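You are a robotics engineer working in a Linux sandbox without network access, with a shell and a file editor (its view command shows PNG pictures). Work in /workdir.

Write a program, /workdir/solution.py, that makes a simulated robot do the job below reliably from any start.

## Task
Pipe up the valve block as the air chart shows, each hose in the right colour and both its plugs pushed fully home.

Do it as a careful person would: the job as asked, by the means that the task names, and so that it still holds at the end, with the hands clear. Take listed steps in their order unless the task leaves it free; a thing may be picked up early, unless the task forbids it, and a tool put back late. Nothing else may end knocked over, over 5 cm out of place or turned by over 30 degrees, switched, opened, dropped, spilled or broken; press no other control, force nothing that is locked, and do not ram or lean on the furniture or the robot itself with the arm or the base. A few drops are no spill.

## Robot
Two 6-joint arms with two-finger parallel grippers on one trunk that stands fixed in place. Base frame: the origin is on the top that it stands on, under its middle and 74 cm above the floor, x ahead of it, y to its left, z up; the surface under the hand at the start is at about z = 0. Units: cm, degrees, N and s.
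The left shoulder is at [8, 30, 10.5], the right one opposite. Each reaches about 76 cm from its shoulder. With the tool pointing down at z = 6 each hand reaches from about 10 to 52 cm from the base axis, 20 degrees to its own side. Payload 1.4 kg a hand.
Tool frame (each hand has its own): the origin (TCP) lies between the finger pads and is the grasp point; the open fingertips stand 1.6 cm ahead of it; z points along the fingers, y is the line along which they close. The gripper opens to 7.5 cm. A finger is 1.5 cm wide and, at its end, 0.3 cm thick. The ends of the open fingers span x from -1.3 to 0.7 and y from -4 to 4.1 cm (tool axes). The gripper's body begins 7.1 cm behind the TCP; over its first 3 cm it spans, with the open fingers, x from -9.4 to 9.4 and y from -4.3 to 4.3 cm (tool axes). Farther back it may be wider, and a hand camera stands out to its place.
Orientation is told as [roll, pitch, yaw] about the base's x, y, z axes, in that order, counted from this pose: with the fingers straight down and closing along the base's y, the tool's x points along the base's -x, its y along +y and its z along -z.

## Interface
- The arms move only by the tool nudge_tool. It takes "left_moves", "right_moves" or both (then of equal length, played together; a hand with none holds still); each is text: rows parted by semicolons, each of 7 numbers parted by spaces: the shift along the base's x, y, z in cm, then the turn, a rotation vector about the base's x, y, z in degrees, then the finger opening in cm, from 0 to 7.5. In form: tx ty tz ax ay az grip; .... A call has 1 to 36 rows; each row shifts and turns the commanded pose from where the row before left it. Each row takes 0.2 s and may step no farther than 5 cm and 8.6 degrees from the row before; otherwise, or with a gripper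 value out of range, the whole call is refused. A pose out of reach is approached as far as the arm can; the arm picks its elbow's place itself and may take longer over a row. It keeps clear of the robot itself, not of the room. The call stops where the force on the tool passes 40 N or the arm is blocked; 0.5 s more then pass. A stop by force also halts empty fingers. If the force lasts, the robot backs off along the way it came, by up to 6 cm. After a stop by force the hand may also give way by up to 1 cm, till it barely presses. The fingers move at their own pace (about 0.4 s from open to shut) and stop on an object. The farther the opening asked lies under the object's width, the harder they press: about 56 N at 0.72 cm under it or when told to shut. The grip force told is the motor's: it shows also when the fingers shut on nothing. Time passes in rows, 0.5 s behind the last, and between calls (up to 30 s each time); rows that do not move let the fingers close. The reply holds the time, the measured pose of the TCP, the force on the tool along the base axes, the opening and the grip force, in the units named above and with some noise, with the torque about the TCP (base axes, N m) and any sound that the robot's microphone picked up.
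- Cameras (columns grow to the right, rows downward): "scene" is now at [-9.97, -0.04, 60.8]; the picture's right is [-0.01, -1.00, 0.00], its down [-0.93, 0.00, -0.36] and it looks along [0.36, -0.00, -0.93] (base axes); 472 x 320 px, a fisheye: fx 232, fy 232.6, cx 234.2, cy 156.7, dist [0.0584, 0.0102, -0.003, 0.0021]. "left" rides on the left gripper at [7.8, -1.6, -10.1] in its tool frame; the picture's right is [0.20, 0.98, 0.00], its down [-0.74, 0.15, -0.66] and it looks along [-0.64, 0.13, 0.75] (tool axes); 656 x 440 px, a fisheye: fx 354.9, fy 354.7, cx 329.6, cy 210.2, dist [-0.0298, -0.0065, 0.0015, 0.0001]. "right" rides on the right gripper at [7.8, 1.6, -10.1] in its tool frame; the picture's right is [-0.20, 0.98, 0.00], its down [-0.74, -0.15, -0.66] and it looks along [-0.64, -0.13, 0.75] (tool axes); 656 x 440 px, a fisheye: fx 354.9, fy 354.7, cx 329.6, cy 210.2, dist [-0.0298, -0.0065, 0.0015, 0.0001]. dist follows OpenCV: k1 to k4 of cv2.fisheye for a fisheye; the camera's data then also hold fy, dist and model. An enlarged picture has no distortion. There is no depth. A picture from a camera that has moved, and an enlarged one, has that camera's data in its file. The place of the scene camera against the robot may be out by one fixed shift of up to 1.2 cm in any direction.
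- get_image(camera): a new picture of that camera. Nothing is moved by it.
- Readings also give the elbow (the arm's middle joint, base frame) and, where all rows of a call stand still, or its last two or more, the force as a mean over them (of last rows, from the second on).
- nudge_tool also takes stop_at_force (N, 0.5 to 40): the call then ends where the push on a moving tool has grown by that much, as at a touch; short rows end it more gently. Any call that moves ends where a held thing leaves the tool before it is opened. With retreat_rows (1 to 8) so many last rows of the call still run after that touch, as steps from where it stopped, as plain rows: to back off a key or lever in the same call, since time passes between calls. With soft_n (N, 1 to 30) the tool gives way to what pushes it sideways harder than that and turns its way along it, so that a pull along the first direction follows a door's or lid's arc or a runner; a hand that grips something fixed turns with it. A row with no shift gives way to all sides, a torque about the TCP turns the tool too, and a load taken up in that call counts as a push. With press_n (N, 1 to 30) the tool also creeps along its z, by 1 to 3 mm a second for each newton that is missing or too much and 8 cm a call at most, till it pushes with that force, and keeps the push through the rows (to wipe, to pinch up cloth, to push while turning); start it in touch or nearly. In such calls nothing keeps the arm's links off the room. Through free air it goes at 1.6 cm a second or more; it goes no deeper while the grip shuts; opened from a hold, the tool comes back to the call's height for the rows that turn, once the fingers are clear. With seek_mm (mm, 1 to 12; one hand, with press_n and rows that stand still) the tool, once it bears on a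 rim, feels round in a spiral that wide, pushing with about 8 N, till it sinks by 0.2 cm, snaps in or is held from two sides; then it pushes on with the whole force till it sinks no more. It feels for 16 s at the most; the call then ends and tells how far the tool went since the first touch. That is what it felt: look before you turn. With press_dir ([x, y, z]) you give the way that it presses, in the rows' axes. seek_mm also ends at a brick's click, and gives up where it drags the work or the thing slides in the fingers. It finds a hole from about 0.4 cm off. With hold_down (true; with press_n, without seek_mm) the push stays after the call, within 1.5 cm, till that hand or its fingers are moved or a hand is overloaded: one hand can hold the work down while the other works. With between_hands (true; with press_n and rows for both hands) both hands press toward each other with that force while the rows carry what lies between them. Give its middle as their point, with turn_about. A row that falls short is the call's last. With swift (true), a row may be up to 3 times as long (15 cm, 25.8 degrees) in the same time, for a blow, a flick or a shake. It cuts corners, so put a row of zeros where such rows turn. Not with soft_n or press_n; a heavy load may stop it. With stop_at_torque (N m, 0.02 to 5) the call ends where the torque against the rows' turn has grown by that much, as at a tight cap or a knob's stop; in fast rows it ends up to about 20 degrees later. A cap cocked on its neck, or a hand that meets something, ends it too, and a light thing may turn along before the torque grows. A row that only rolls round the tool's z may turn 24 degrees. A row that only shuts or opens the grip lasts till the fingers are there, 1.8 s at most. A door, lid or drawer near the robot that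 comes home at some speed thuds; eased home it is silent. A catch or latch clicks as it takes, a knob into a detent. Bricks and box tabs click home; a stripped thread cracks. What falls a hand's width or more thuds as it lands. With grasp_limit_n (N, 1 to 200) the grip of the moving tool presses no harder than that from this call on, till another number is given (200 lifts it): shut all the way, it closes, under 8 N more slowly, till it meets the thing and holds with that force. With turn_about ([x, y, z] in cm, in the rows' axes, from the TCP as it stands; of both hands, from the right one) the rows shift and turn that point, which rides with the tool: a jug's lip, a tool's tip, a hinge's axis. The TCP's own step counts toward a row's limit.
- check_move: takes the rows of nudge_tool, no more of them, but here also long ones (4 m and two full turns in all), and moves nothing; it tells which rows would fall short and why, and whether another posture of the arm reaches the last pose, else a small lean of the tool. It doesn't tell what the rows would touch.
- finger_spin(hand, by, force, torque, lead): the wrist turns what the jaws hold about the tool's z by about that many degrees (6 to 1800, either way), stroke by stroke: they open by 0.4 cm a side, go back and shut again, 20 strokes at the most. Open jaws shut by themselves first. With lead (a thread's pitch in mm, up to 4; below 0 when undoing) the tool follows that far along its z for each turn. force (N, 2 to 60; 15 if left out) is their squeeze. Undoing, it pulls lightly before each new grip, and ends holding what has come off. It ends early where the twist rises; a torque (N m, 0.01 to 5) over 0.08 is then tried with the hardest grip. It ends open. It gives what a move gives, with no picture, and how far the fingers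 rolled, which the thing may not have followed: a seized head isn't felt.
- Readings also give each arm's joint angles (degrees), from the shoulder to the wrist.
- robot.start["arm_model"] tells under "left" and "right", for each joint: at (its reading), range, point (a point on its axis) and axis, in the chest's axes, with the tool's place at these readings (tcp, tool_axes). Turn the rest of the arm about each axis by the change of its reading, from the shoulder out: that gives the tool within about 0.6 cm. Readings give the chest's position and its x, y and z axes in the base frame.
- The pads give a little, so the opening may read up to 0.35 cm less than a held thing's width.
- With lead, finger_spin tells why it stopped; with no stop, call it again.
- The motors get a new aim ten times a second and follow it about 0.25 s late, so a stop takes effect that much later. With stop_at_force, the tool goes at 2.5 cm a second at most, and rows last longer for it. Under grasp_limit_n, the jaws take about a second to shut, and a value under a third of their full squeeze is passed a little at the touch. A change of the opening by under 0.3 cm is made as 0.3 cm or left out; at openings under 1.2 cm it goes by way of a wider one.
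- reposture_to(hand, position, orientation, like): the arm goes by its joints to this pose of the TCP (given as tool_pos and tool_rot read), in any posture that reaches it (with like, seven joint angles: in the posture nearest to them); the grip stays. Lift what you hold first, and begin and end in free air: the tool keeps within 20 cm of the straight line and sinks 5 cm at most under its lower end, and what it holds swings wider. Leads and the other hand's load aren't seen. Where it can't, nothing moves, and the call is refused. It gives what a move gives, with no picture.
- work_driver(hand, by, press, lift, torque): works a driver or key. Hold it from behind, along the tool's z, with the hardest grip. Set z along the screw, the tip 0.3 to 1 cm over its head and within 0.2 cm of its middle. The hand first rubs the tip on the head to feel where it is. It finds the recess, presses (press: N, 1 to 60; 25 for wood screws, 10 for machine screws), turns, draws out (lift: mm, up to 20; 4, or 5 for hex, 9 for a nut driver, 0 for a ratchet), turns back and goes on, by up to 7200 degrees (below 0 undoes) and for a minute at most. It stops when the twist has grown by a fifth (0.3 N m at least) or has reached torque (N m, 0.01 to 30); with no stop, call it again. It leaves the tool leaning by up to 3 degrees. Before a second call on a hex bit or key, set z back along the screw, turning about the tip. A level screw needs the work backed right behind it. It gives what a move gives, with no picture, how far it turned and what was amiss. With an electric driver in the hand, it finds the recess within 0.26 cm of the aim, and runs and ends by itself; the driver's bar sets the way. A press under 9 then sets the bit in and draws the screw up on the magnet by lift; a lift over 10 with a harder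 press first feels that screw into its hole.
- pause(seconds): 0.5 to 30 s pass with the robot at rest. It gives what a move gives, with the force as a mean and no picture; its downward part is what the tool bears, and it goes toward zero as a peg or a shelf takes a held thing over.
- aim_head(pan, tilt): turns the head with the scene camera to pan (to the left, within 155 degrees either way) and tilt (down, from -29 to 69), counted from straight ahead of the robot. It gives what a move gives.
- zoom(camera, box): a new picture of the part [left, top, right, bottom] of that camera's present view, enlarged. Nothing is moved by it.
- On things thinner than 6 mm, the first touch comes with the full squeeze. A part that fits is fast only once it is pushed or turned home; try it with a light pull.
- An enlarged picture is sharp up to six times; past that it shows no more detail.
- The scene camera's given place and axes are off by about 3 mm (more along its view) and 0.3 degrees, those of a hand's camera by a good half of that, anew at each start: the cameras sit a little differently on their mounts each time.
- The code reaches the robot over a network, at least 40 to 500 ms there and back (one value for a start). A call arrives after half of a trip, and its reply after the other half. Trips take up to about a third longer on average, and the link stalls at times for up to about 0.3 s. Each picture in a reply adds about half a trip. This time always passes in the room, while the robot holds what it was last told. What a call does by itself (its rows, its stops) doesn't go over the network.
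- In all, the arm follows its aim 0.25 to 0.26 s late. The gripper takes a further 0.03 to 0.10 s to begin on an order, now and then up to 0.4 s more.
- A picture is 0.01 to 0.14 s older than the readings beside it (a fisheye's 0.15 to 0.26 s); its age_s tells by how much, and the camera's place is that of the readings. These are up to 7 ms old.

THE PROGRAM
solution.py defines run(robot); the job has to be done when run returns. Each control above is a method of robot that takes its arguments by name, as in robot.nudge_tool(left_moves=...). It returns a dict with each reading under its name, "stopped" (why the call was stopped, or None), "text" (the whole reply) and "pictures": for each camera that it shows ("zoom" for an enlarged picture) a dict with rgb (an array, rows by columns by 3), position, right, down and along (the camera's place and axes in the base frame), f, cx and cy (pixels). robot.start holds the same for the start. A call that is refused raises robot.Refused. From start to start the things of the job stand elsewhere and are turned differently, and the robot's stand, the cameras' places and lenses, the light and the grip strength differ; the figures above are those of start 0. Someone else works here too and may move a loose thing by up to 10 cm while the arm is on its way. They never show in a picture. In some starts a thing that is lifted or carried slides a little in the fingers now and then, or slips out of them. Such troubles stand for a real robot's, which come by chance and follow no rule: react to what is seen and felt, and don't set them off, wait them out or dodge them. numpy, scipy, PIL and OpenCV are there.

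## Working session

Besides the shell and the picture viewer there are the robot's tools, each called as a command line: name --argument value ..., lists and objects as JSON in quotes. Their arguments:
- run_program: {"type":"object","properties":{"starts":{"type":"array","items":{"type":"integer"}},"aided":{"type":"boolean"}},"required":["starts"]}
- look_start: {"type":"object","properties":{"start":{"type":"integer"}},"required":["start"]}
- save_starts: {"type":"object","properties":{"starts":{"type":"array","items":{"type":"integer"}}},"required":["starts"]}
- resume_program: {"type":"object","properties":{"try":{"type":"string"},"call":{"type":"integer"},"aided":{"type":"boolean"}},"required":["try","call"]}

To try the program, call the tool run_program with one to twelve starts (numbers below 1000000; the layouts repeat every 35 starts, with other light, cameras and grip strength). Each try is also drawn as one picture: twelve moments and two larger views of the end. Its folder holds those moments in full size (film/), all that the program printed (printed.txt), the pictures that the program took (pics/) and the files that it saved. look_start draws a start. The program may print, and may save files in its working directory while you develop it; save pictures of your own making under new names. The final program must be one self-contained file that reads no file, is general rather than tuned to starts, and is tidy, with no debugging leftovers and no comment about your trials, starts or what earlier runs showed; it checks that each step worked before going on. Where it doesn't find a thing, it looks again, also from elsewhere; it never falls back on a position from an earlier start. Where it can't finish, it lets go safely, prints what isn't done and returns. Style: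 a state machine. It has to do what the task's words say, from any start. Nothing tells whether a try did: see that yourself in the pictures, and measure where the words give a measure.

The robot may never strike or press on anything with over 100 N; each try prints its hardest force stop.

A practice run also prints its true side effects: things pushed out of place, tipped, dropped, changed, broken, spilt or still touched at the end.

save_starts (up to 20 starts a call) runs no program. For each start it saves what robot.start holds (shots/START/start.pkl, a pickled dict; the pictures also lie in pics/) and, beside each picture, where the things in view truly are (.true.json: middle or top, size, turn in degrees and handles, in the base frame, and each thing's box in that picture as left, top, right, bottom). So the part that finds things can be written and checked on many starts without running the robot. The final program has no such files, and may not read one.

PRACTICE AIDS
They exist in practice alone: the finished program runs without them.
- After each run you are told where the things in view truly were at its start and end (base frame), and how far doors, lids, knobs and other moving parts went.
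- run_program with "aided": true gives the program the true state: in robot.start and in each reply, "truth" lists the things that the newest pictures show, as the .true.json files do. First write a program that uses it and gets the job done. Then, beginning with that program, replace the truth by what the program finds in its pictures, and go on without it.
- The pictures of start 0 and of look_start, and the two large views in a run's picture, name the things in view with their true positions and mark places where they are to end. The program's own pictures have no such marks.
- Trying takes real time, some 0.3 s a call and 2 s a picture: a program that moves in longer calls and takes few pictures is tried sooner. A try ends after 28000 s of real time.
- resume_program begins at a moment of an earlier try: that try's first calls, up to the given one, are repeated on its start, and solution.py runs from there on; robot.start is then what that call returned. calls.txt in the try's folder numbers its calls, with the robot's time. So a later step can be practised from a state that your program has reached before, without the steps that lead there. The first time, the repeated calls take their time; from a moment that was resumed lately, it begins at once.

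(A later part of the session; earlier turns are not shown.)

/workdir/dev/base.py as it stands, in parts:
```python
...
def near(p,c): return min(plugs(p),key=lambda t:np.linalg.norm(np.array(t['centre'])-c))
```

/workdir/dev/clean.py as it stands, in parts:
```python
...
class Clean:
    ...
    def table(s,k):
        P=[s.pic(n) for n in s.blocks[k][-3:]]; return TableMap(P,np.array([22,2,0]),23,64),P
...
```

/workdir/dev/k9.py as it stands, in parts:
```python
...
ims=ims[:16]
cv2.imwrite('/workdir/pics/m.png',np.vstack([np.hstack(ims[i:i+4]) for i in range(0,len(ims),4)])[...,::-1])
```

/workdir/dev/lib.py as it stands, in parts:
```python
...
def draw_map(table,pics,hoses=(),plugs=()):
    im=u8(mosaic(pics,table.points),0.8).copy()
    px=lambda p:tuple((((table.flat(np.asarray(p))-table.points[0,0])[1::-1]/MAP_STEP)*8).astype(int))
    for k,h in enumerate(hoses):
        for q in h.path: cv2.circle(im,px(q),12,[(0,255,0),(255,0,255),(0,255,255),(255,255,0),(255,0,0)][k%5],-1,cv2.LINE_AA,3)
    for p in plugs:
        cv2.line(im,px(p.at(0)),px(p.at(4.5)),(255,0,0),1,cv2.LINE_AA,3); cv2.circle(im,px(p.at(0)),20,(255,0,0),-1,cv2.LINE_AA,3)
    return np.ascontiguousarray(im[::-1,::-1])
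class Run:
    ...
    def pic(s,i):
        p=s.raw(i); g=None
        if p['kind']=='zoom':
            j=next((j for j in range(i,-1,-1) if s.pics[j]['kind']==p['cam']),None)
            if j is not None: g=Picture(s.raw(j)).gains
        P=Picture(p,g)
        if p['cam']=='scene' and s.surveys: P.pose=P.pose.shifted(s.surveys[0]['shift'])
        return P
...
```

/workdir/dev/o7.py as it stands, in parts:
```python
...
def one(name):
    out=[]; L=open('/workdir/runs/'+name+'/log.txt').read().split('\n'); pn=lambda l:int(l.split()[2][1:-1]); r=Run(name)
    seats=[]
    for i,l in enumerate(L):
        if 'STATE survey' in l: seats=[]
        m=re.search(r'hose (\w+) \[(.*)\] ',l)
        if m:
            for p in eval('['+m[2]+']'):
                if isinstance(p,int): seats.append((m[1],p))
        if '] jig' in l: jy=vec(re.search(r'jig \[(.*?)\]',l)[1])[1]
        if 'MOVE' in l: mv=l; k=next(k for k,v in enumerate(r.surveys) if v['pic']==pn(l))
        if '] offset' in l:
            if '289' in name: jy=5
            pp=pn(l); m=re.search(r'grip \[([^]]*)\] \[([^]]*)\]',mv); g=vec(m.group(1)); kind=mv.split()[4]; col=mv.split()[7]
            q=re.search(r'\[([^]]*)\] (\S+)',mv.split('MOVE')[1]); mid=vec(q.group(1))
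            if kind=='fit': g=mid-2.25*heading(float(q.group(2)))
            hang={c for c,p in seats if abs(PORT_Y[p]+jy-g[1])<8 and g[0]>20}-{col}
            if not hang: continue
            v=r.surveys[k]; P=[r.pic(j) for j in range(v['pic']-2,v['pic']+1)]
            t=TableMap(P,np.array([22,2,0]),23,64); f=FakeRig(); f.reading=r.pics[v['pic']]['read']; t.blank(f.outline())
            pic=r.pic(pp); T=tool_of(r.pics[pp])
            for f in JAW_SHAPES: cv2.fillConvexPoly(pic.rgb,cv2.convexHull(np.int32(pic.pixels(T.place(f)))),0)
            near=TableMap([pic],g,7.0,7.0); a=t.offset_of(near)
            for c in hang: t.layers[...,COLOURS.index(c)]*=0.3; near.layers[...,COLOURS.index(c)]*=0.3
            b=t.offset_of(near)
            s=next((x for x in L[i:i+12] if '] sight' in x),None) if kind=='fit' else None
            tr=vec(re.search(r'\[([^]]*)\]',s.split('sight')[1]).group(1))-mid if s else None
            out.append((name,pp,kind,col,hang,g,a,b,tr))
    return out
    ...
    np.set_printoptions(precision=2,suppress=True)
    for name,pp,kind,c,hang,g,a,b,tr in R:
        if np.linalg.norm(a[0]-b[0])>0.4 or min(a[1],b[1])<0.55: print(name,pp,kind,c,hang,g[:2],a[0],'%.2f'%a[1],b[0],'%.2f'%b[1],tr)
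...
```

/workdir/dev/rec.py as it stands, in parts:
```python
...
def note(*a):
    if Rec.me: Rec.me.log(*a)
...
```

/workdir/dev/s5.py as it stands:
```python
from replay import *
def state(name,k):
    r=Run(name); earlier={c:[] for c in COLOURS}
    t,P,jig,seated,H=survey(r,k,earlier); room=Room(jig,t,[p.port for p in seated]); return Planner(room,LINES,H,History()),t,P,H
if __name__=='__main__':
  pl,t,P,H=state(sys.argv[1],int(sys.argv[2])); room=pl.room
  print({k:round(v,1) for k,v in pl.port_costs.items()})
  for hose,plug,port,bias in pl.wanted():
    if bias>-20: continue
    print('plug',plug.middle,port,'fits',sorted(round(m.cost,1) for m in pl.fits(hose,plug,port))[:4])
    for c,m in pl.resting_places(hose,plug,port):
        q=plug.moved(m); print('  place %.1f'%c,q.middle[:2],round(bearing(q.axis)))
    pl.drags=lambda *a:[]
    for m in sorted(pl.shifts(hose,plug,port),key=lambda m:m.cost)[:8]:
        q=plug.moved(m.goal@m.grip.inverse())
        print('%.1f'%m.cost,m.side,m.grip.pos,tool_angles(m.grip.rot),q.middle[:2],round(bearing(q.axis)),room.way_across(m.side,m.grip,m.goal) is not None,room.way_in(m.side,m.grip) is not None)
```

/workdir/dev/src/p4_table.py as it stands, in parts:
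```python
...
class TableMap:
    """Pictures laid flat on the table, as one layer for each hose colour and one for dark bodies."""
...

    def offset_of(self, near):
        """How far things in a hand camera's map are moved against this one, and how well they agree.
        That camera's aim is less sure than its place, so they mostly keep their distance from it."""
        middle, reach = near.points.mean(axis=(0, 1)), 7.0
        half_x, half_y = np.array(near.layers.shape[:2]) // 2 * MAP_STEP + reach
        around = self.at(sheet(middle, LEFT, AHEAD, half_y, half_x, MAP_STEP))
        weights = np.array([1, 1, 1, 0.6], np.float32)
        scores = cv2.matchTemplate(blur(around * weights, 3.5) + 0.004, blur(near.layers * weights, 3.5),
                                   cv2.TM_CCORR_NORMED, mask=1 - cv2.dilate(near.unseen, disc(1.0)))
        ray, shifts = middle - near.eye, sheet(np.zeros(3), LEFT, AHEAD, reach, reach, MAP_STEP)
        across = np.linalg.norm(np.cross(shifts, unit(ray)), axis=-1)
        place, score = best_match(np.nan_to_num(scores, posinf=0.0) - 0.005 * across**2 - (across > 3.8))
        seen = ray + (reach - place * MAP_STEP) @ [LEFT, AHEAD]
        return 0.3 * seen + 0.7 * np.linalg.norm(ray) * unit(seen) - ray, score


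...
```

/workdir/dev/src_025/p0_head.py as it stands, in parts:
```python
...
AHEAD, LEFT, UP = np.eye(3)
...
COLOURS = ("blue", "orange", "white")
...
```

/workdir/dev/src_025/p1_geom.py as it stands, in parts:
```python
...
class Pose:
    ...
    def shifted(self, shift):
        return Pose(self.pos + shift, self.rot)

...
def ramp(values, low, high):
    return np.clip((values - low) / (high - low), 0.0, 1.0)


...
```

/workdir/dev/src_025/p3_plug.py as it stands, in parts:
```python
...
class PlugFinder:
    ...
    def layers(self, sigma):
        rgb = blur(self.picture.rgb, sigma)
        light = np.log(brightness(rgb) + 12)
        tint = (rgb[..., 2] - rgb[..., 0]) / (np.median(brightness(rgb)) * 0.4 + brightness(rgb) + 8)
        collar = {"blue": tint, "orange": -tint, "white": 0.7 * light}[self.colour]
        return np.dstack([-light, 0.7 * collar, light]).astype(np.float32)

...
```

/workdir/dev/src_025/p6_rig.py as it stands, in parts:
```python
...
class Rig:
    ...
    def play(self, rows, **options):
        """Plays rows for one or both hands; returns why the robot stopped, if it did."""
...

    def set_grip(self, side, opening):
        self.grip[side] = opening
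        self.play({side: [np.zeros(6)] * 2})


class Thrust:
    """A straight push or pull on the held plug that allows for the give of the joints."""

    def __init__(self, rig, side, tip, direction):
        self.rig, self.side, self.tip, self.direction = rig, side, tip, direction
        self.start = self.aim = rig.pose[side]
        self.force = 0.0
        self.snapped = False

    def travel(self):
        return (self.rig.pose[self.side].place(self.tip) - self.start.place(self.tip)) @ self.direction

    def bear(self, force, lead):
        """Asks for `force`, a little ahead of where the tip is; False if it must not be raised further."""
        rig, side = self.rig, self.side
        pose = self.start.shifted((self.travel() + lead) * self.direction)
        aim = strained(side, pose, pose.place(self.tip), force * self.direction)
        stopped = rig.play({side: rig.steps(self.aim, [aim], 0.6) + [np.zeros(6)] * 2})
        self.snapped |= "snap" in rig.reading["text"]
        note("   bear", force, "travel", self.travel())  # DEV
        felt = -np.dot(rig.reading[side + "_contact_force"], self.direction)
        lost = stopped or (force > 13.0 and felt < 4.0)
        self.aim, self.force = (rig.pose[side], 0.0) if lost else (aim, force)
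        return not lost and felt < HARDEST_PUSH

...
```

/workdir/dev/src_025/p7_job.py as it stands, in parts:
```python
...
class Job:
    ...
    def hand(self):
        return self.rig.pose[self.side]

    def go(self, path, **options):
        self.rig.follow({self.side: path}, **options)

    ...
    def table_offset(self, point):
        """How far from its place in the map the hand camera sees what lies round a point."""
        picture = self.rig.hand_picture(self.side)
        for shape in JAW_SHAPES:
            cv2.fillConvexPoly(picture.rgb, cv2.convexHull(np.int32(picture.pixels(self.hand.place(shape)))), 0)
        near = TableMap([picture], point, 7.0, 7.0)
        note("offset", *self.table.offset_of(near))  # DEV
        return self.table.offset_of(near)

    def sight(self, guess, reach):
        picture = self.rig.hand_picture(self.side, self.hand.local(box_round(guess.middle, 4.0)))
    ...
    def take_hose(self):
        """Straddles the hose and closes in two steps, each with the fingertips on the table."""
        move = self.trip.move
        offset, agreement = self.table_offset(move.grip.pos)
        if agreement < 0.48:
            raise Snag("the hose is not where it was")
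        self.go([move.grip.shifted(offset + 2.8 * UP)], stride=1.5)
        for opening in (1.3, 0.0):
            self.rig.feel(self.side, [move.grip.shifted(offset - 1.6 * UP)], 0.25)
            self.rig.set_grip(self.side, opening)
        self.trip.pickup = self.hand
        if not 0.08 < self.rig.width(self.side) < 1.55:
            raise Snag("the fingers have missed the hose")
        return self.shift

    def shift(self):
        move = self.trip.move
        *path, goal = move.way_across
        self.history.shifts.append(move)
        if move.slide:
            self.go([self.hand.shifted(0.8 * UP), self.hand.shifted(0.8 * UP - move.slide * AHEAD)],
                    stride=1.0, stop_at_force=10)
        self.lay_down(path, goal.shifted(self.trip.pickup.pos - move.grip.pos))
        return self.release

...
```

```bash
cd /workdir/dev; python - <<'E'
s=open('o7.py').read()
s=s.replace("            if not hang: continue\n","            anyh={c for c,p in seats}-{col}\n")
s=s.replace("""            for c in hang: t.layers[...,COLOURS.index(c)]*=0.3; near.layers[...,COLOURS.index(c)]*=0.3
            b=t.offset_of(near)
""","""            b=[]; L0,L1=t.layers.copy(),near.layers.copy()
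            for cs,w in ((hang,.3),(anyh,.3),(set(COLOURS)-{col},.3),(anyh,0.0)):
                W=np.array([w if c in cs else 1 for c in COLOURS]+[1],np.float32); t.layers=L0*W; near.layers=L1*W; b.append(t.offset_of(near))
""")
s=s[:s.index("    for name,pp,kind,c,hang,g,a,b,tr in R")]+'''    pickle.dump(R,open('o7.pkl','wb'))
    for sel in (0,1):
        E=np.array([[np.linalg.norm((x[0]-tr)[:2]) for x in [a]+b] for name,pp,kind,c,hang,g,a,b,tr in R if tr is not None and bool(hang)==sel]); print(sel,len(E)); print(np.percentile(E,[50,80,90,95,100],axis=0).T)
        S=np.array([[x[1] for x in [a]+b] for name,pp,kind,c,hang,g,a,b,tr in R if kind=='shift' and bool(hang)==sel]); print(len(S)); print(np.percentile(S,[0,5,10,25,50],axis=0).T)
'''
open('o8.py','w').write(s)
E
time python o8.py
```

```text
0 301
[[0.62 0.93 1.11 1.31 1.72]
 [0.62 0.93 1.11 1.31 1.72]
 [0.62 0.92 1.1  1.31 1.72]
 [0.64 0.94 1.12 1.31 1.66]
 [0.62 0.92 1.1  1.3  1.72]]
111
[[0.44 0.65 0.71 0.8  0.86]
 [0.44 0.65 0.71 0.8  0.86]
 [0.51 0.65 0.73 0.81 0.87]
 [0.51 0.68 0.73 0.82 0.89]
 [0.52 0.65 0.74 0.81 0.88]]
1 68
[[0.76 1.31 1.67 2.06 2.4 ]
 [0.65 1.02 1.34 1.92 2.4 ]
 [0.65 1.02 1.34 1.92 2.4 ]
 [0.66 1.04 1.37 2.04 2.4 ]
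 [0.62 1.01 1.34 1.87 2.4 ]]
51
[[0.41 0.48 0.5  0.6  0.69]
 [0.48 0.51 0.59 0.69 0.78]
 [0.48 0.52 0.59 0.69 0.77]
 [0.48 0.52 0.59 0.7  0.77]
 [0.51 0.56 0.58 0.72 0.8 ]]
real	2m45.823s
user	5m2.160s
sys	0m7.069s
```

```bash
cd /workdir/runs; grep -l "passed its limit" 0{1[3-9],2[0-8]}*/log.txt | while read f; do echo $f; grep -n -B4 "passed its limit" $f | cut -c1-260; done
```

```text
013_start2/log.txt
864-[529 895s p227] sight [27.74  4.85  1.02] 61.77 0.04 0.68 moved [-0.11 -0.   -0.08]
865-[530 897s p227]    . right n 2 [26.86, 3.18, 1.99] [-0.3, -40.2, 61.9] F [-8.2, -10.9, 24.5] w 2.75  
866-[531 897s p228] sight [27.6   5.    0.92] 62.12 0.05 0.68 moved [-0.15  0.15 -0.11]
867-[531 897s p228] at grip [0.08 0.18 0.35]
868:[532 898s p228]    . right n 2 [27.55, 3.41, 2.28] [-2.0, -41.6, 62.7] F [-6.81, -12.02, 24.21] w 1.18  ['stopped in row 1 (right hand): the force on the tool passed its limit at 40 N (the readings are from after the stop); the commanded pose is now the me
014_start7/log.txt
392-[263 474s p117]    . left n 4 [35.73, 29.97, 5.02] [-1.0, -36.0, 1.1] F [-25.52, 0.27, 10.5] w 1.20  
393-[263 474s p117]    bear 16.00 travel 0.66
394-[264 476s p117]    . left n 4 [35.78, 29.89, 5.06] [-1.0, -36.0, 1.0] F [-30.73, 0.42, 13.42] w 1.20  
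395-[264 476s p117]    bear 18.00 travel 0.71
396:[265 477s p117]    . left n 4 [35.43, 29.94, 4.87] [-0.8, -34.9, 0.9] F [-35.58, 0.59, 17.8] w 1.20  ['stopped in row 4 (left hand): the force on the tool passed its limit at 40 N (the readings are from after the stop); the commanded pose is now the mea']
023_start216/log.txt
1005-[570 1138s p239]    . right n 4 [35.6, -33.32, 5.73] [3.0, -37.9, -4.1] F [-27.03, 1.15, 8.44] w 1.17  
1006-[570 1138s p239]    bear 18.00 travel 2.32
1007-[571 1140s p239]    . right n 4 [35.61, -33.33, 5.66] [3.2, -37.7, -4.2] F [-31.86, 1.87, 14.6] w 1.17  
1008-[571 1140s p239]    bear 20.00 travel 2.33
1009:[572 1144s p239]    . right n 18 [35.08, -33.44, 4.86] [3.3, -35.7, -4.5] F [-7.9, 0.1, 17.7] w 1.17  ['stopped in row 12 (right hand): the force on the tool passed its limit at 44 N (the readings are from after the stop); the commanded pose is now the m'
027_start289/log.txt
112-[63 894s p29]    . right n 3 [23.33, -31.97, 3.87] [-0.2, -8.1, -103.2] F [1.3, -0.4, 0.2] w 2.76  
113-[64 897s p29]    . right n 18 [23.21, -31.97, 1.66] [-0.3, -8.1, -103.4] F [-0.6, -0.4, 3.7] w 2.76 {'stop_at_force': 5} ["stopped in row 12 (right hand): the force on the tool changed by as much as was asked; the commanded pose now lies on the row's line,
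114-[65 898s p29]    . right n 2 [23.21, -31.95, 1.67] [-0.4, -8.0, -103.4] F [-0.03, 0.32, 1.84] w 1.47  
115-[66 900s p29]    . right n 9 [23.22, -31.93, 1.65] [-0.3, -8.0, -103.4] F [-0.2, -1.3, 4.0] w 1.44 {'stop_at_force': 5} ["stopped in row 3 (right hand): the force on the tool changed by as much as was asked; the commanded pose now lies on the row's line, a
116:[67 901s p29]    . right n 2 [23.1, -31.98, 2.23] [-0.3, -8.0, -103.0] F [0.47, -0.81, 6.75] w 0.33  ['heard: thud', 'stopped in row 1 (right hand): the force on the tool passed its limit at 70 N (the readings are from after the stop); the commanded pose i
```

```bash
cd /workdir/dev; cp -r src src_026; python - <<'E'
def sub(p,a,b):
    s=open(p).read(); assert s.count(a)==1,(p,a,s.count(a)); open(p,'w').write(s.replace(a,b))
sub('src/p4_table.py','''    def offset_of(self, near):
        """How far things in a hand camera's map are moved against this one, and how well they agree.
''','''    def offset_of(self, near, colours):
        """How far hoses in a hand camera's map are moved against this one, and how well they agree.
''')
sub('src/p4_table.py','weights = np.array([1, 1, 1, 0.6], np.float32)','weights = np.array([colour in colours for colour in COLOURS] + [0.6], np.float32)')
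sub('src/p7_job.py','''        """How far from its place in the map the hand camera sees what lies round a point."""
''','''        """How far from its place in the map the hand camera sees what lies round a point.
        Hoses that hang from fittings would mislead, so their colours are left out where possible."""
''')
sub('src/p7_job.py','''        near = TableMap([picture], point, 7.0, 7.0)
        note("offset", *self.table.offset_of(near))  # DEV
        return self.table.offset_of(near)
''','''        near = TableMap([picture], point, 7.0, 7.0)
        colours = set(COLOURS) - {plug.colour for plug in self.seated} | {self.trip.move.plug.colour}
        note("offset", *self.table.offset_of(near, colours))  # DEV
        return self.table.offset_of(near, colours)
''')
sub('src/p7_job.py','''        """Straddles the hose and closes in two steps, each with the fingertips on the table."""
''','''        """Straddles the hose and closes gently in two steps, each with the fingertips on the table.
        The full squeeze follows in the air, where it cannot wedge a plug against the table."""
''')
sub('src/p7_job.py','''            self.rig.set_grip(self.side, opening)
        self.trip.pickup = self.hand
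''','''            self.rig.set_grip(self.side, opening, squeeze=20)
        self.trip.pickup = self.hand
        self.go([self.hand.shifted(0.8 * UP)], stride=1.0)
        self.rig.set_grip(self.side, 0.0)
''')
sub('src/p7_job.py','''            self.go([self.hand.shifted(0.8 * UP), self.hand.shifted(0.8 * UP - move.slide * AHEAD)],
                    stride=1.0, stop_at_force=10)
''','''            self.go([self.hand.shifted(-move.slide * AHEAD)], stride=1.0, stop_at_force=10)
''')
sub('src/p6_rig.py','''    def set_grip(self, side, opening):
        self.grip[side] = opening
        self.play({side: [np.zeros(6)] * 2})
''','''    def set_grip(self, side, opening, squeeze=200):
        self.grip[side] = opening
        self.play({side: [np.zeros(6)] * 2}, grasp_limit_n=squeeze)
''')
sub('src/p6_rig.py','''    """A straight push or pull on the held plug that allows for the give of the joints."""
''','''    """A straight push or pull on the held plug that allows for the give of the joints,
    and eases off side loads, which would jam the plug in its bore."""
''')
sub('src/p6_rig.py','''        self.force = 0.0
        self.snapped = False
''','''        self.force, self.easing = 0.0, np.zeros(3)
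        self.snapped = False
''')
sub('src/p6_rig.py','force * self.direction)\n        stopped','force * self.direction + self.easing)\n        stopped')
sub('src/p6_rig.py','''        note("   bear", force, "travel", self.travel())  # DEV
        felt = -np.dot(rig.reading[side + "_contact_force"], self.direction)
''','''        note("   bear", force, "travel", self.travel(), "easing", self.easing)  # DEV
        reaction = np.array(rig.reading[side + "_contact_force"])
        felt = -reaction @ self.direction
        aside = reaction + felt * self.direction
        self.easing += 0.6 * aside * ramp(np.linalg.norm(aside), 3.0, 6.0)
''')
E
sed -i 's/self.history.moves=MOST_MOVES-8/self.history.moves=MOST_MOVES-14/' shim.py; ./build.sh dev dev/shim.py; grep -n "^\[20[0-3] " /workdir/runs/027_start289/log.txt | cut -c1-150; sed -n '655,664p' /workdir/runs/027_start289/calls.txt; sed -n '/^def ramp/,/^$/p' src/p1_geom.py
```

```text
2093 solution.py
357:[200 1149s p82]    . left n 36 [13.21, 58.41, 18.98] [0.6, -30.3, 75.4] F [-0.7, -1.7, -0.8] w 2.85  
358:[201 1152s p82]    . left n 14 [-21.46, 57.79, 19.14] [0.2, -29.8, 135.4] F [1.5, -1.8, -1.3] w 2.85  
359:[201 1152s p82] STATE check_fittings
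655 1138.5 s get_image
656 1139.9 s nudge_tool
657 1141.3 s nudge_tool
658 1149.1 s nudge_tool
659 1152.5 s nudge_tool
660 1152.6 s zoom
661 1152.7 s zoom
662 1152.9 s zoom
663 1153.4 s zoom
664 1153.5 s zoom
def ramp(values, low, high):
    return np.clip((values - low) / (high - low), 0.0, 1.0)
```

resume_program --try "024_start289" --call 420

```text
start 289: the program ran to its end; ended at 1315 s after 341 calls; force stops 0; side effects: none; picture: runs/029_start289/film.png
truly, at the start (base frame, cm): blue air hose middle [33.5, 22.2, 0.4]; blue hose plug middle [32.6, 41.2, 0.6], turned -177.0 degrees; blue hose plug middle [34.8, 3.2, 0.7], turned 4.0 degrees; blue air hose middle [20.7, 30.9, 0.3]; blue hose plug middle [25.7, 49.2, 0.7], turned -19.0 degrees; blue hose plug middle [16.8, 12.3, 0.7], turned 165.0 degrees; orange air hose middle [32.0, -20.9, 0.4]; orange hose plug middle [30.5, -1.9, 1.2], turned 173.0 degrees; orange hose plug middle [34.6, -39.7, 0.6], turned 7.0 degrees; orange air hose middle [28.5, -10.4, 0.5]; orange hose plug middle [33.2, 7.9, 0.9], turned -26.0 degrees; orange hose plug middle [26.9, -29.3, 0.6], turned 178.0 degrees; white air hose middle [28.1, 10.5, 0.3]; white hose plug middle [23.3, 34.6, 0.7], turned 10.0 degrees; white hose plug middle [33.2, -13.5, 0.7], turned 10.0 degrees; blue stock tote middle [32.0, -55.0, 3.8], turned -90.0 degrees
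truly, at the end (base frame, cm): blue air hose middle [27.0, 18.5, 2.6]; blue hose plug middle [36.8, 23.0, 4.5], turned 88.0 degrees; blue hose plug middle [36.8, 13.0, 4.5], turned -92.0 degrees; blue air hose middle [28.0, 19.4, 3.3]; blue hose plug middle [36.8, 9.0, 4.5], turned -91.0 degrees; orange air hose middle [27.4, -10.2, 3.3]; orange hose plug middle [36.8, -13.0, 4.5], turned 92.0 degrees; orange air hose middle [27.8, -9.8, 3.1]; orange hose plug middle [36.8, 1.0, 4.5], turned -89.0 degrees; orange hose plug middle [36.8, -18.0, 4.5], turned -91.0 degrees; white air hose middle [27.7, -10.9, 3.2]; white hose plug middle [36.8, 5.0, 4.5], turned -90.0 degrees; white hose plug middle [36.8, -28.5, 4.5], turned -90.0 degrees
All hoses are fitted.
```

```bash
cd /workdir/runs; r=029; grep -E "MOVE|SNAG|BUG|RESULT|offset" ${r}_start289/log.txt | cut -c1-230; grep -E "STATE shift" -B3 ${r}_start289/log.txt | grep " w " | cut -c1-160
```

```text
[12 701s p9] MOVE shift 6.28 right white [ 33.67 -13.95   0.7 ] -82.50 port None (0.0, 0.0) grip [32.75 -9.38  1.2 ] [103.5   8.  -21. ] goal [ 24.63 -29.17   2.1 ] laid [ 27.   -33.95   0.7 ] slide 6.71
[15 717s p10] offset [-0.15  0.45  0.18] 0.48
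[24 741s p10] SNAG stopped in row 16 (right hand): the force on the tool changed by as much as was asked; the commanded pose now lies on the row's line, as far along as the tool got 
[35 764s p16] MOVE shift 9.01 left white [ 35.44 -12.93   0.7 ] -37.50 port None (0.0, 0.0) grip [31.62 -9.36  1.02] [-60.  36.   0.] goal [ 20.29 -20.28   1.92] laid [ 24.   -24.93   0.7 ] slide 7.00
[38 780s p17] offset [-0.21 -1.51  0.67] 0.53
[47 802s p17] SNAG stopped in row 15 (left hand): the force on the tool changed by as much as was asked; the commanded pose now lies on the row's line, as far along as the tool got 
[58 825s p23] MOVE fit 0.04 left blue [17.26 12.07  0.7 ] -105.00 port 3 (0, 0) grip [17.72 13.79  1.57] [-105.   38.    0.] goal [30.41  8.64  5.37] laid None slide 0.00
[61 839s p24] offset [ 0.23 -1.82  1.07] 0.80
[93 884s p36] RESULT True 1.47
[103 898s p42] MOVE fit 3.90 left blue [19.13 36.75  0.7 ] 97.50 port 0 (0, 14) grip [19.57 35.01  1.54] [97.5 38.  14. ] goal [30.43 29.64  5.37] laid None slide 0.00
[106 913s p43] offset [-0.72  0.03  0.22] 0.87
[137 955s p55] RESULT False 1.17
[168 990s p65] RESULT True 1.48
[177 1001s p71] MOVE shift 13.82 right white [ 34.99 -13.59   0.7 ] -45.00 port None (0.0, 0.0) grip [31.34 -9.31  1.18] [108.   8.   0.] goal [ 20.55 -31.08   2.08] laid [ 21.   -37.59   0.7 ] slide 7.00
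[180 1017s p72] offset [-0.39  0.39  0.17] 0.67
[199 1060s p78] MOVE fit 1.10 right white [ 23.39 -35.79   0.7 ] -45.00 port 9 (0, 0) grip [ 22.13 -34.53   1.57] [-45.  38.   0.] goal [ 30.37 -28.86   5.37] laid None slide 0.00
[202 1072s p79] offset [0.26 0.15 0.03] 0.97
[245 1124s p96] RESULT True 1.65
[254 1136s p102] MOVE shift 1.36 left white [24.8  13.95  0.7 ] 90.00 port None (0.0, 0.0) grip [24.92  9.    1.18] [-90.06   8.     0.  ] goal [23.43  3.05  2.08] laid [23.9   8.36  0.7 ] slide 0.00
[257 1150s p103] offset [-0.54 -1.66  0.67] 0.78
[275 1185s p109] MOVE shift 1.74 left white [24.2  13.55  0.7 ] 90.00 port None (0.0, 0.0) grip [24.15  8.64  1.18] [-90.06   8.     0.  ] goal [15.2   2.31  2.08] laid [13.83  7.45  0.7 ] slide 0.00
[278 1199s p110] offset [-0.59 -1.64  0.66] 0.86
[296 1236s p116] MOVE fit 0.00 right white [11.61  8.99  0.7 ] 135.00 port 4 (0, 0) grip [12.87  7.73  1.57] [135.  38.   0.] goal [30.4   4.64  5.37] laid None slide 0.00
[299 1251s p117] offset [-0.96  1.09  0.86] 0.90
[334 1299s p130] RESULT True 1.63
[20 726s p10]    . right n 2 [32.79, -9.09, 1.83] [-21.4, -7.3, 106.1] F [-0.46, -0.24, 0.25] w 0.45 {'grasp_limit_n': 20} 
[21 727s p10]    . right n 2 [32.95, -8.87, 2.5] [-21.8, -7.4, 106.2] F [-0.3, -1.1, -0.9] w 0.45  
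[22 728s p10]    . right n 2 [32.89, -8.86, 2.61] [-21.9, -7.5, 106.3] F [0.35, 0.23, -1.09] w 0.39 {'grasp_limit_n': 200} 
[43 788s p17]    . left n 2 [31.69, -11.01, 3.05] [0.2, -36.4, -60.5] F [-0.4, 0.53, 0.91] w 0.39 {'grasp_limit_n': 20} 
[44 790s p17]    . left n 2 [31.74, -11.14, 3.51] [0.2, -36.5, -60.6] F [0.5, -0.3, -0.9] w 0.39  
[45 790s p17]    . left n 2 [31.76, -11.1, 3.54] [0.1, -36.5, -60.5] F [0.41, -0.92, -0.95] w 0.33 {'grasp_limit_n': 200} 
[185 1026s p72]    . right n 2 [30.99, -8.88, 1.74] [0.1, -8.1, 107.9] F [-0.58, -0.4, 0.87] w 0.39 {'grasp_limit_n': 20} 
[186 1027s p72]    . right n 2 [31.09, -8.74, 2.24] [0.0, -8.2, 108.0] F [-0.3, -0.6, -1.0] w 0.39  
[187 1028s p72]    . right n 2 [31.06, -8.84, 2.37] [-0.2, -8.3, 108.0] F [1.41, 1.1, -0.62] w 0.30 {'grasp_limit_n': 200} 
[262 1160s p103]    . left n 2 [24.56, 7.32, 2.04] [0.2, -7.9, -90.6] F [-0.79, 0.92, 0.35] w 0.42 {'grasp_limit_n': 20} 
[263 1161s p103]    . left n 2 [24.54, 7.32, 2.66] [0.1, -7.7, -90.6] F [-0.3, 0.4, -0.7] w 0.42  
[264 1162s p103]    . left n 2 [24.45, 7.28, 2.7] [0.1, -7.6, -90.8] F [0.52, -0.27, -1.28] w 0.36 {'grasp_limit_n': 200} 
[283 1208s p110]    . left n 2 [23.79, 6.67, 2.06] [0.1, -8.2, -90.2] F [-0.18, 0.41, 0.66] w 0.39 {'grasp_limit_n': 20} 
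[284 1209s p110]    . left n 2 [23.74, 6.71, 2.59] [0.0, -8.1, -90.2] F [-0.4, 0.1, -2.2] w 0.39  
[285 1210s p110]    . left n 2 [23.74, 6.76, 2.74] [0.2, -8.2, -90.1] F [0.46, -1.02, -0.45] w 0.33 {'grasp_limit_n': 200} 
```

```bash
cd /workdir/runs; awk -F'[][ ]' '($2>=16 && $2<=27) || ($2>=39 && $2<=50) || ($2>=118 && $2<=168) || ($2>=184 && $2<=192)' 029_start289/log.txt | grep -v "support\|port [0-9]* [0-9N]" | cut -c1-175
```

```text
[16 718s p10]    . right n 3 [32.66, -9.1, 4.18] [-20.9, -7.3, 106.1] F [-0.4, -0.7, 0.9] w 2.76  
[17 721s p10]    . right n 18 [32.73, -9.01, 2.12] [-21.3, -6.7, 106.2] F [-1.7, 0.4, 5.6] w 2.76 {'stop_at_force': 5} ["stopped in row 11 (right hand): the force on the tool 
[18 723s p10]    . right n 2 [32.74, -9.08, 2.01] [-21.6, -6.8, 106.2] F [0.6, 1.29, 0.43] w 1.32 {'grasp_limit_n': 20} 
[19 724s p10]    . right n 9 [32.79, -9.08, 1.85] [-21.6, -6.9, 106.1] F [-3.1, -2.3, 1.9] w 1.32 {'stop_at_force': 5} ["stopped in row 4 (right hand): the force on the tool c
[20 726s p10]    . right n 2 [32.79, -9.09, 1.83] [-21.4, -7.3, 106.1] F [-0.46, -0.24, 0.25] w 0.45 {'grasp_limit_n': 20} 
[21 727s p10]    . right n 2 [32.95, -8.87, 2.5] [-21.8, -7.4, 106.2] F [-0.3, -1.1, -0.9] w 0.45  
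[22 728s p10]    . right n 2 [32.89, -8.86, 2.61] [-21.9, -7.5, 106.3] F [0.35, 0.23, -1.09] w 0.39 {'grasp_limit_n': 200} 
[22 728s p10] STATE shift
[23 732s p10]    . right n 8 [26.23, -8.59, 2.69] [-21.7, -7.8, 107.3] F [0.9, 1.5, -0.7] w 0.39 {'stop_at_force': 10} 
[24 741s p10]    . right n 24 [26.95, -19.53, 9.78] [-29.4, -13.4, 117.8] F [0.0, 2.8, -2.7] w 0.39 {'stop_at_force': 12} ["stopped in row 16 (right hand): the force on the to
[24 741s p10] SNAG stopped in row 16 (right hand): the force on the tool changed by as much as was asked; the commanded pose now lies on the row's line, as far along as the to
[24 741s p10] STATE put_back
[25 749s p10]    . right n 15 [32.48, -10.1, 3.36] [-20.1, -5.2, 103.7] F [-1.1, -1.4, -0.2] w 0.39 {'stop_at_force': 12} 
[26 751s p10]    . right n 7 [32.82, -9.12, 2.13] [-21.4, -6.9, 105.8] F [-1.0, -0.9, 0.6] w 0.39 {'stop_at_force': 5} 
[26 751s p10] STATE release
[27 752s p10]    . right n 2 [32.96, -9.06, 2.14] [-21.8, -7.3, 106.1] F [-0.41, 0.69, 4.05] w 2.79 {'grasp_limit_n': 200} 
[27 752s p10] STATE withdraw
[39 782s p17]    . left n 3 [31.58, -10.97, 4.43] [0.2, -35.7, -60.6] F [-1.5, 1.9, -0.2] w 2.82  
[40 784s p17]    . left n 18 [31.58, -10.93, 3.02] [0.2, -36.1, -60.5] F [0.2, -0.6, 4.2] w 2.79 {'stop_at_force': 5} ["stopped in row 9 (left hand): the force on the tool cha
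[41 786s p17]    . left n 2 [31.58, -10.95, 3.02] [0.4, -36.1, -60.6] F [0.07, 0.17, 1.09] w 1.32 {'grasp_limit_n': 20} 
[42 787s p17]    . left n 12 [31.6, -10.93, 3.01] [0.4, -36.3, -60.6] F [0.4, -0.3, 4.3] w 1.32 {'stop_at_force': 5} ["stopped in row 3 (left hand): the force on the tool chan
[43 788s p17]    . left n 2 [31.69, -11.01, 3.05] [0.2, -36.4, -60.5] F [-0.4, 0.53, 0.91] w 0.39 {'grasp_limit_n': 20} 
[44 790s p17]    . left n 2 [31.74, -11.14, 3.51] [0.2, -36.5, -60.6] F [0.5, -0.3, -0.9] w 0.39  
[45 790s p17]    . left n 2 [31.76, -11.1, 3.54] [0.1, -36.5, -60.5] F [0.41, -0.92, -0.95] w 0.33 {'grasp_limit_n': 200} 
[45 790s p17] STATE shift
[46 794s p17]    . left n 8 [24.71, -10.9, 3.54] [0.3, -35.9, -61.1] F [2.5, -1.9, -0.1] w 0.33 {'stop_at_force': 10} 
[47 802s p17]    . left n 17 [22.5, -16.52, 7.79] [11.1, -32.7, -56.6] F [2.4, -1.5, -0.3] w 0.33 {'stop_at_force': 12} ["stopped in row 15 (left hand): the force on the tool 
[47 802s p17] SNAG stopped in row 15 (left hand): the force on the tool changed by as much as was asked; the commanded pose now lies on the row's line, as far along as the too
[47 802s p17] STATE put_back
[48 809s p17]    . left n 13 [31.22, -11.39, 5.04] [-2.2, -36.8, -59.2] F [-1.2, 1.0, -0.2] w 0.33 {'stop_at_force': 12} 
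[49 812s p17]    . left n 8 [31.48, -11.26, 3.38] [-0.8, -36.9, -60.5] F [-0.5, 1.3, 0.6] w 0.33 {'stop_at_force': 5} 
[49 812s p17] STATE release
[50 813s p17]    . left n 2 [31.5, -11.28, 3.35] [-0.5, -36.9, -60.5] F [-0.5, 0.74, 0.38] w 2.82 {'grasp_limit_n': 200} 
[50 813s p17] STATE withdraw
[118 935s p48] held [0.34 0.04 0.15] along -0.17 pitch 0.40 0.56 blue
[118 935s p48] STATE align
[119 935s p49]    tip [-3.67  0.06 -0.5 ] tilt [ 0.    8.93 -0.88] tool [-0.92 29.47  0.17]
[120 937s p49]    . left n 5 [31.42, 30.22, 6.51] [3.8, -40.1, -6.0] F [1.38, -0.02, 0.15] w 1.23  
[121 937s p50]    tip [-2.39  0.07 -0.31] tilt [ 0.    1.45 -0.85] tool [-0.85 36.95  0.35]
[122 939s p50]    . left n 5 [32.69, 29.97, 6.69] [3.2, -41.6, -5.1] F [-0.79, 0.19, -0.62] w 1.23  
[123 939s p51]    tip [-1.1  -0.07 -0.05] tilt [ 0.   -0.04 -0.2 ] tool [-0.2  38.44 -0.27]
[124 940s p51]    . left n 3 [33.18, 30.03, 6.85] [3.2, -41.6, -5.0] F [-1.36, 0.01, -1.07] w 1.23  
[125 940s p52]    tip [-0.54 -0.07  0.09] tilt [ 0.   -0.08 -0.21] tool [-0.21 38.48 -0.28]
[126 942s p52]    . left n 3 [33.53, 30.05, 6.92] [3.6, -41.5, -5.2] F [-1.56, 0.5, -0.94] w 1.23  
[127 942s p53]    tip [-0.22  0.03  0.18] tilt [ 0.    0.04 -0.03] tool [-0.03 38.36  0.05]
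[127 942s p53] STATE push
[128 943s p53]    . left n 3 [33.79, 30.05, 6.81] [3.6, -41.2, -5.2] F [-2.09, 0.19, -0.69] w 1.23  
[128 943s p53]    bear 0.00 travel 0.48 easing [0. 0. 0.]
[129 945s p53]    . left n 5 [34.1, 30.08, 6.89] [3.5, -41.6, -5.1] F [-2.99, -0.09, -0.2] w 1.23  
[129 945s p53]    bear 3.00 travel 0.80 easing [0. 0. 0.]
[130 946s p53]    . left n 5 [34.59, 30.04, 6.95] [3.5, -41.9, -5.0] F [-4.07, 0.22, -3.51] w 1.23  
[130 946s p53]    bear 6.00 travel 1.29 easing [0. 0. 0.]
[131 948s p53]    . left n 5 [34.93, 30.08, 6.9] [3.6, -41.6, -4.9] F [-13.68, 0.08, 3.78] w 1.20  
[131 948s p53]    bear 9.00 travel 1.63 easing [ 0.    0.29 -0.87]
[132 950s p53]    . left n 5 [35.05, 30.19, 6.82] [3.6, -41.1, -4.8] F [-18.38, 0.32, 6.77] w 1.20  
[132 950s p53]    bear 11.50 travel 1.74 easing [ 0.    0.29 -0.87]
[133 950s p54]    tip [ 1.05  0.01 -0.07] tilt [-0.    0.98  0.18] tool [ 0.18 37.42 -0.  ]
[134 952s p54]    . left n 7 [35.18, 30.23, 6.94] [3.8, -41.6, -4.9] F [-15.4, 0.05, 3.55] w 1.20  
[134 952s p54]    bear 14.00 travel 1.88 easing [0.   0.52 3.33]
[135 954s p54]    . left n 6 [35.35, 30.12, 6.91] [3.7, -41.4, -4.8] F [-28.15, 0.06, 7.02] w 1.17  
[135 954s p54]    bear 16.00 travel 2.05 easing [0.   0.51 5.06]
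[136 955s p54]    . left n 7 [35.05, 30.11, 6.73] [3.2, -40.4, -4.3] F [0.9, -1.7, -0.9] w 1.17  ['stopped in row 6 (left hand): the arm was blocked; the commanded pose is now
[136 955s p54]    bear 18.00 travel 1.73 easing [0.   0.5  8.96]
[137 955s p55]    tip [ 1.17  0.   -0.14] tilt [-0.    1.41  0.39] tool [ 0.39 36.99 -0.13]
[137 955s p55] RESULT False 1.17
[138 957s p55]    . left n 4 [34.84, 30.08, 6.69] [3.2, -40.5, -4.4] F [4.91, -0.33, -3.24] w 1.17  
[138 957s p55]    bear 2.00 travel -0.12 easing [0. 0. 0.]
[139 958s p55]    . left n 4 [34.8, 30.04, 6.63] [3.1, -40.3, -4.4] F [3.42, 0.0, -0.37] w 1.17  
[139 958s p55]    bear 4.00 travel -0.07 easing [-0.   -0.03 -0.21]
[140 960s p55]    . left n 4 [34.67, 30.01, 6.61] [3.1, -40.0, -4.4] F [4.96, 0.02, -0.09] w 1.17  
[140 960s p55]    bear 6.00 travel 0.06 easing [-0.   -0.03 -0.21]
[141 961s p55]    . left n 4 [33.95, 30.11, 6.51] [2.9, -38.8, -4.2] F [2.11, -0.19, 4.35] w 1.17  
[141 961s p55]    bear 8.00 travel 0.81 easing [-0.   -0.03 -0.21]
[142 963s p55]    . left n 4 [31.46, 30.07, 5.52] [2.6, -33.9, -4.0] F [1.33, 0.07, 0.16] w 1.17  
[142 963s p55]    bear 10.00 travel 3.41 easing [-0.   -0.08  2.7 ]
[143 965s p55]    . left n 7 [32.7, 30.14, 7.34] [3.4, -42.9, -4.4] F [1.18, -0.53, 0.62] w 1.17  
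[143 965s p55]    bear 0.00 travel 1.98 easing [-0.   -0.08  2.7 ]
[144 966s p55]    . left n 5 [30.45, 30.15, 7.67] [3.5, -44.2, -4.5] F [1.3, -0.5, 0.3] w 1.17  
[144 966s p55] STATE inspect
[146 968s p56]    . left n 6 [29.74, 29.96, 5.42] [3.2, -40.3, -4.7] F [-0.04, 0.35, 1.12] w 1.17  
[147 968s p57] held [0.43 0.05 0.04] along -0.32 pitch -3.00 0.51 blue
[147 968s p57] STATE align
[148 968s p58]    tip [-4.17  0.01 -1.12] tilt [ 0.   -2.18  0.36] tool [ 0.36 37.18 -0.15]
[149 971s p58]    . left n 7 [32.16, 30.03, 6.85] [3.3, -39.1, -4.9] F [-0.94, 0.25, -0.95] w 1.17  
[150 971s p59]    tip [-1.77  0.01  0.28] tilt [ 0.   -1.07  0.12] tool [ 0.12 36.07  0.06]
[151 973s p59]    . left n 4 [32.95, 30.21, 6.73] [3.2, -37.9, -4.7] F [-0.87, -0.39, -1.02] w 1.17  
[152 973s p60]    tip [-1.05  0.15  0.1 ] tilt [-0.    0.16  0.13] tool [ 0.13 34.84  0.2 ]
[153 974s p60]    . left n 3 [33.32, 30.2, 6.67] [3.3, -37.4, -5.1] F [-1.61, -0.05, -0.95] w 1.17  
[154 974s p61]    tip [-0.7   0.11  0.  ] tilt [ 0.    0.67 -0.18] tool [-0.19 34.33  0.22]
[155 976s p61]    . left n 3 [33.42, 30.03, 6.68] [3.3, -37.4, -5.4] F [-1.32, 0.79, -0.92] w 1.17  
[156 976s p62]    tip [-0.59  0.08  0.  ] tilt [ 0.    0.75 -0.28] tool [-0.28 34.25  0.22]
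[157 977s p62]    . left n 3 [33.72, 30.09, 6.73] [3.3, -38.1, -5.3] F [0.94, -0.3, 0.26] w 1.17  
[158 977s p63]    tip [-0.25  0.06  0.06] tilt [ 0.    0.04 -0.31] tool [-0.31 34.96  0.23]
[158 977s p63] STATE push
[159 978s p63]    . left n 3 [34.03, 30.08, 6.65] [3.3, -38.1, -5.3] F [-1.7, 0.07, -0.64] w 1.17  
[159 978s p63]    bear 0.00 travel 0.54 easing [0. 0. 0.]
[160 980s p63]    . left n 5 [34.4, 30.03, 6.73] [3.2, -38.0, -5.3] F [-5.49, 0.3, -0.31] w 1.17  
[160 980s p63]    bear 3.00 travel 0.91 easing [0. 0. 0.]
[161 982s p63]    . left n 5 [34.88, 30.02, 6.79] [3.3, -38.5, -5.5] F [-5.62, 0.39, -2.68] w 1.17  
[161 982s p63]    bear 6.00 travel 1.40 easing [0. 0. 0.]
[162 983s p63]    . left n 5 [35.19, 30.13, 6.79] [3.3, -38.2, -5.3] F [-15.23, -0.14, 4.22] w 1.17  
[162 983s p63]    bear 9.00 travel 1.70 easing [0. 0. 0.]
[163 985s p63]    . left n 6 [35.34, 30.11, 6.77] [3.3, -37.9, -5.4] F [-20.31, 0.65, 7.48] w 1.17  
[163 985s p63]    bear 11.50 travel 1.85 easing [0.   0.21 1.4 ]
[164 985s p64]    tip [1.06 0.02 0.  ] tilt [ 0.    0.89 -0.37] tool [-0.37 34.11  0.12]
[165 987s p64]    . left n 7 [35.47, 30.11, 6.91] [3.5, -38.2, -5.5] F [-17.96, 0.55, -0.06] w 1.17  
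[165 987s p64]    bear 14.00 travel 1.99 easing [0.   0.14 5.72]
[166 989s p64]    . left n 4 [35.93, 30.05, 6.93] [3.6, -38.6, -5.6] F [-24.34, 0.53, 1.8] w 1.17  ['heard: snap']
[166 989s p64]    bear 16.00 travel 2.45 easing [0.   0.14 5.72]
[167 990s p64]    . left n 4 [35.57, 30.05, 6.69] [3.1, -36.9, -5.2] F [-28.68, -0.25, 7.01] w 1.17  ['stopped in row 4 (left hand): the arm was blocked; the commanded pose is
[167 990s p64]    bear 17.00 travel 2.06 easing [0.   0.14 5.72]
[168 990s p65]    tip [ 1.48  0.01 -0.03] tilt [ 0.    1.43 -0.39] tool [-0.39 33.57  0.1 ]
[168 990s p65] RESULT True 1.48
[168 990s p65] STATE release
[184 1024s p72]    . right n 8 [31.04, -8.9, 1.69] [-0.2, -7.9, 108.2] F [0.9, -0.8, 3.5] w 1.29 {'stop_at_force': 5} ["stopped in row 3 (right hand): the force on the tool ch
[185 1026s p72]    . right n 2 [30.99, -8.88, 1.74] [0.1, -8.1, 107.9] F [-0.58, -0.4, 0.87] w 0.39 {'grasp_limit_n': 20} 
[186 1027s p72]    . right n 2 [31.09, -8.74, 2.24] [0.0, -8.2, 108.0] F [-0.3, -0.6, -1.0] w 0.39  
[187 1028s p72]    . right n 2 [31.06, -8.84, 2.37] [-0.2, -8.3, 108.0] F [1.41, 1.1, -0.62] w 0.30 {'grasp_limit_n': 200} 
[187 1028s p72] STATE shift
[188 1031s p72]    . right n 8 [24.8, -8.33, 2.51] [-2.1, -8.9, 109.1] F [3.6, 1.7, 0.8] w 0.30 {'stop_at_force': 10} 
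[189 1045s p72]    . right n 27 [19.38, -31.12, 4.13] [2.4, -7.4, 93.7] F [1.3, -0.7, 0.4] w 0.30 {'stop_at_force': 12} 
[190 1048s p72]    . right n 8 [20.08, -30.76, 2.67] [0.1, -7.9, 93.9] F [0.1, -0.8, 1.0] w 0.30 {'stop_at_force': 5} 
[190 1048s p72] STATE release
[191 1049s p72]    . right n 2 [20.17, -30.71, 2.65] [-0.3, -8.0, 94.0] F [0.57, -0.02, 0.55] w 2.82 {'grasp_limit_n': 200} 
[191 1049s p72] STATE withdraw
[192 1057s p72]    . right n 36 [17.56, -55.12, 18.4] [-0.2, -29.9, -65.9] F [-1.3, 0.8, -1.7] w 2.82  
```

```bash
cd /workdir/dev; python - <<'E'
from replay import *
r=Run('029_start289'); ims=[]
for k in range(min(len(r.surveys),9)):
    v=r.surveys[k]; P=[r.pic(i) for i in range(v['pic']-2,v['pic']+1)]; t=TableMap(P,np.array([22,2,0]),23,64)
    im=draw_map(t,P)[:,250:1080].copy(); cv2.putText(im,'k%d'%k,(5,im.shape[0]-10),0,0.9,(255,255,0),2); ims.append(im)
while len(ims)%3: ims.append(ims[0]*0)
im=np.vstack([np.hstack(ims[i:i+3]) for i in range(0,len(ims),3)])
cv2.imwrite('/workdir/pics/m.png',cv2.resize(im,None,fx=.7,fy=.7,interpolation=cv2.INTER_AREA)[...,::-1])
E
```

```text
(no output)
```

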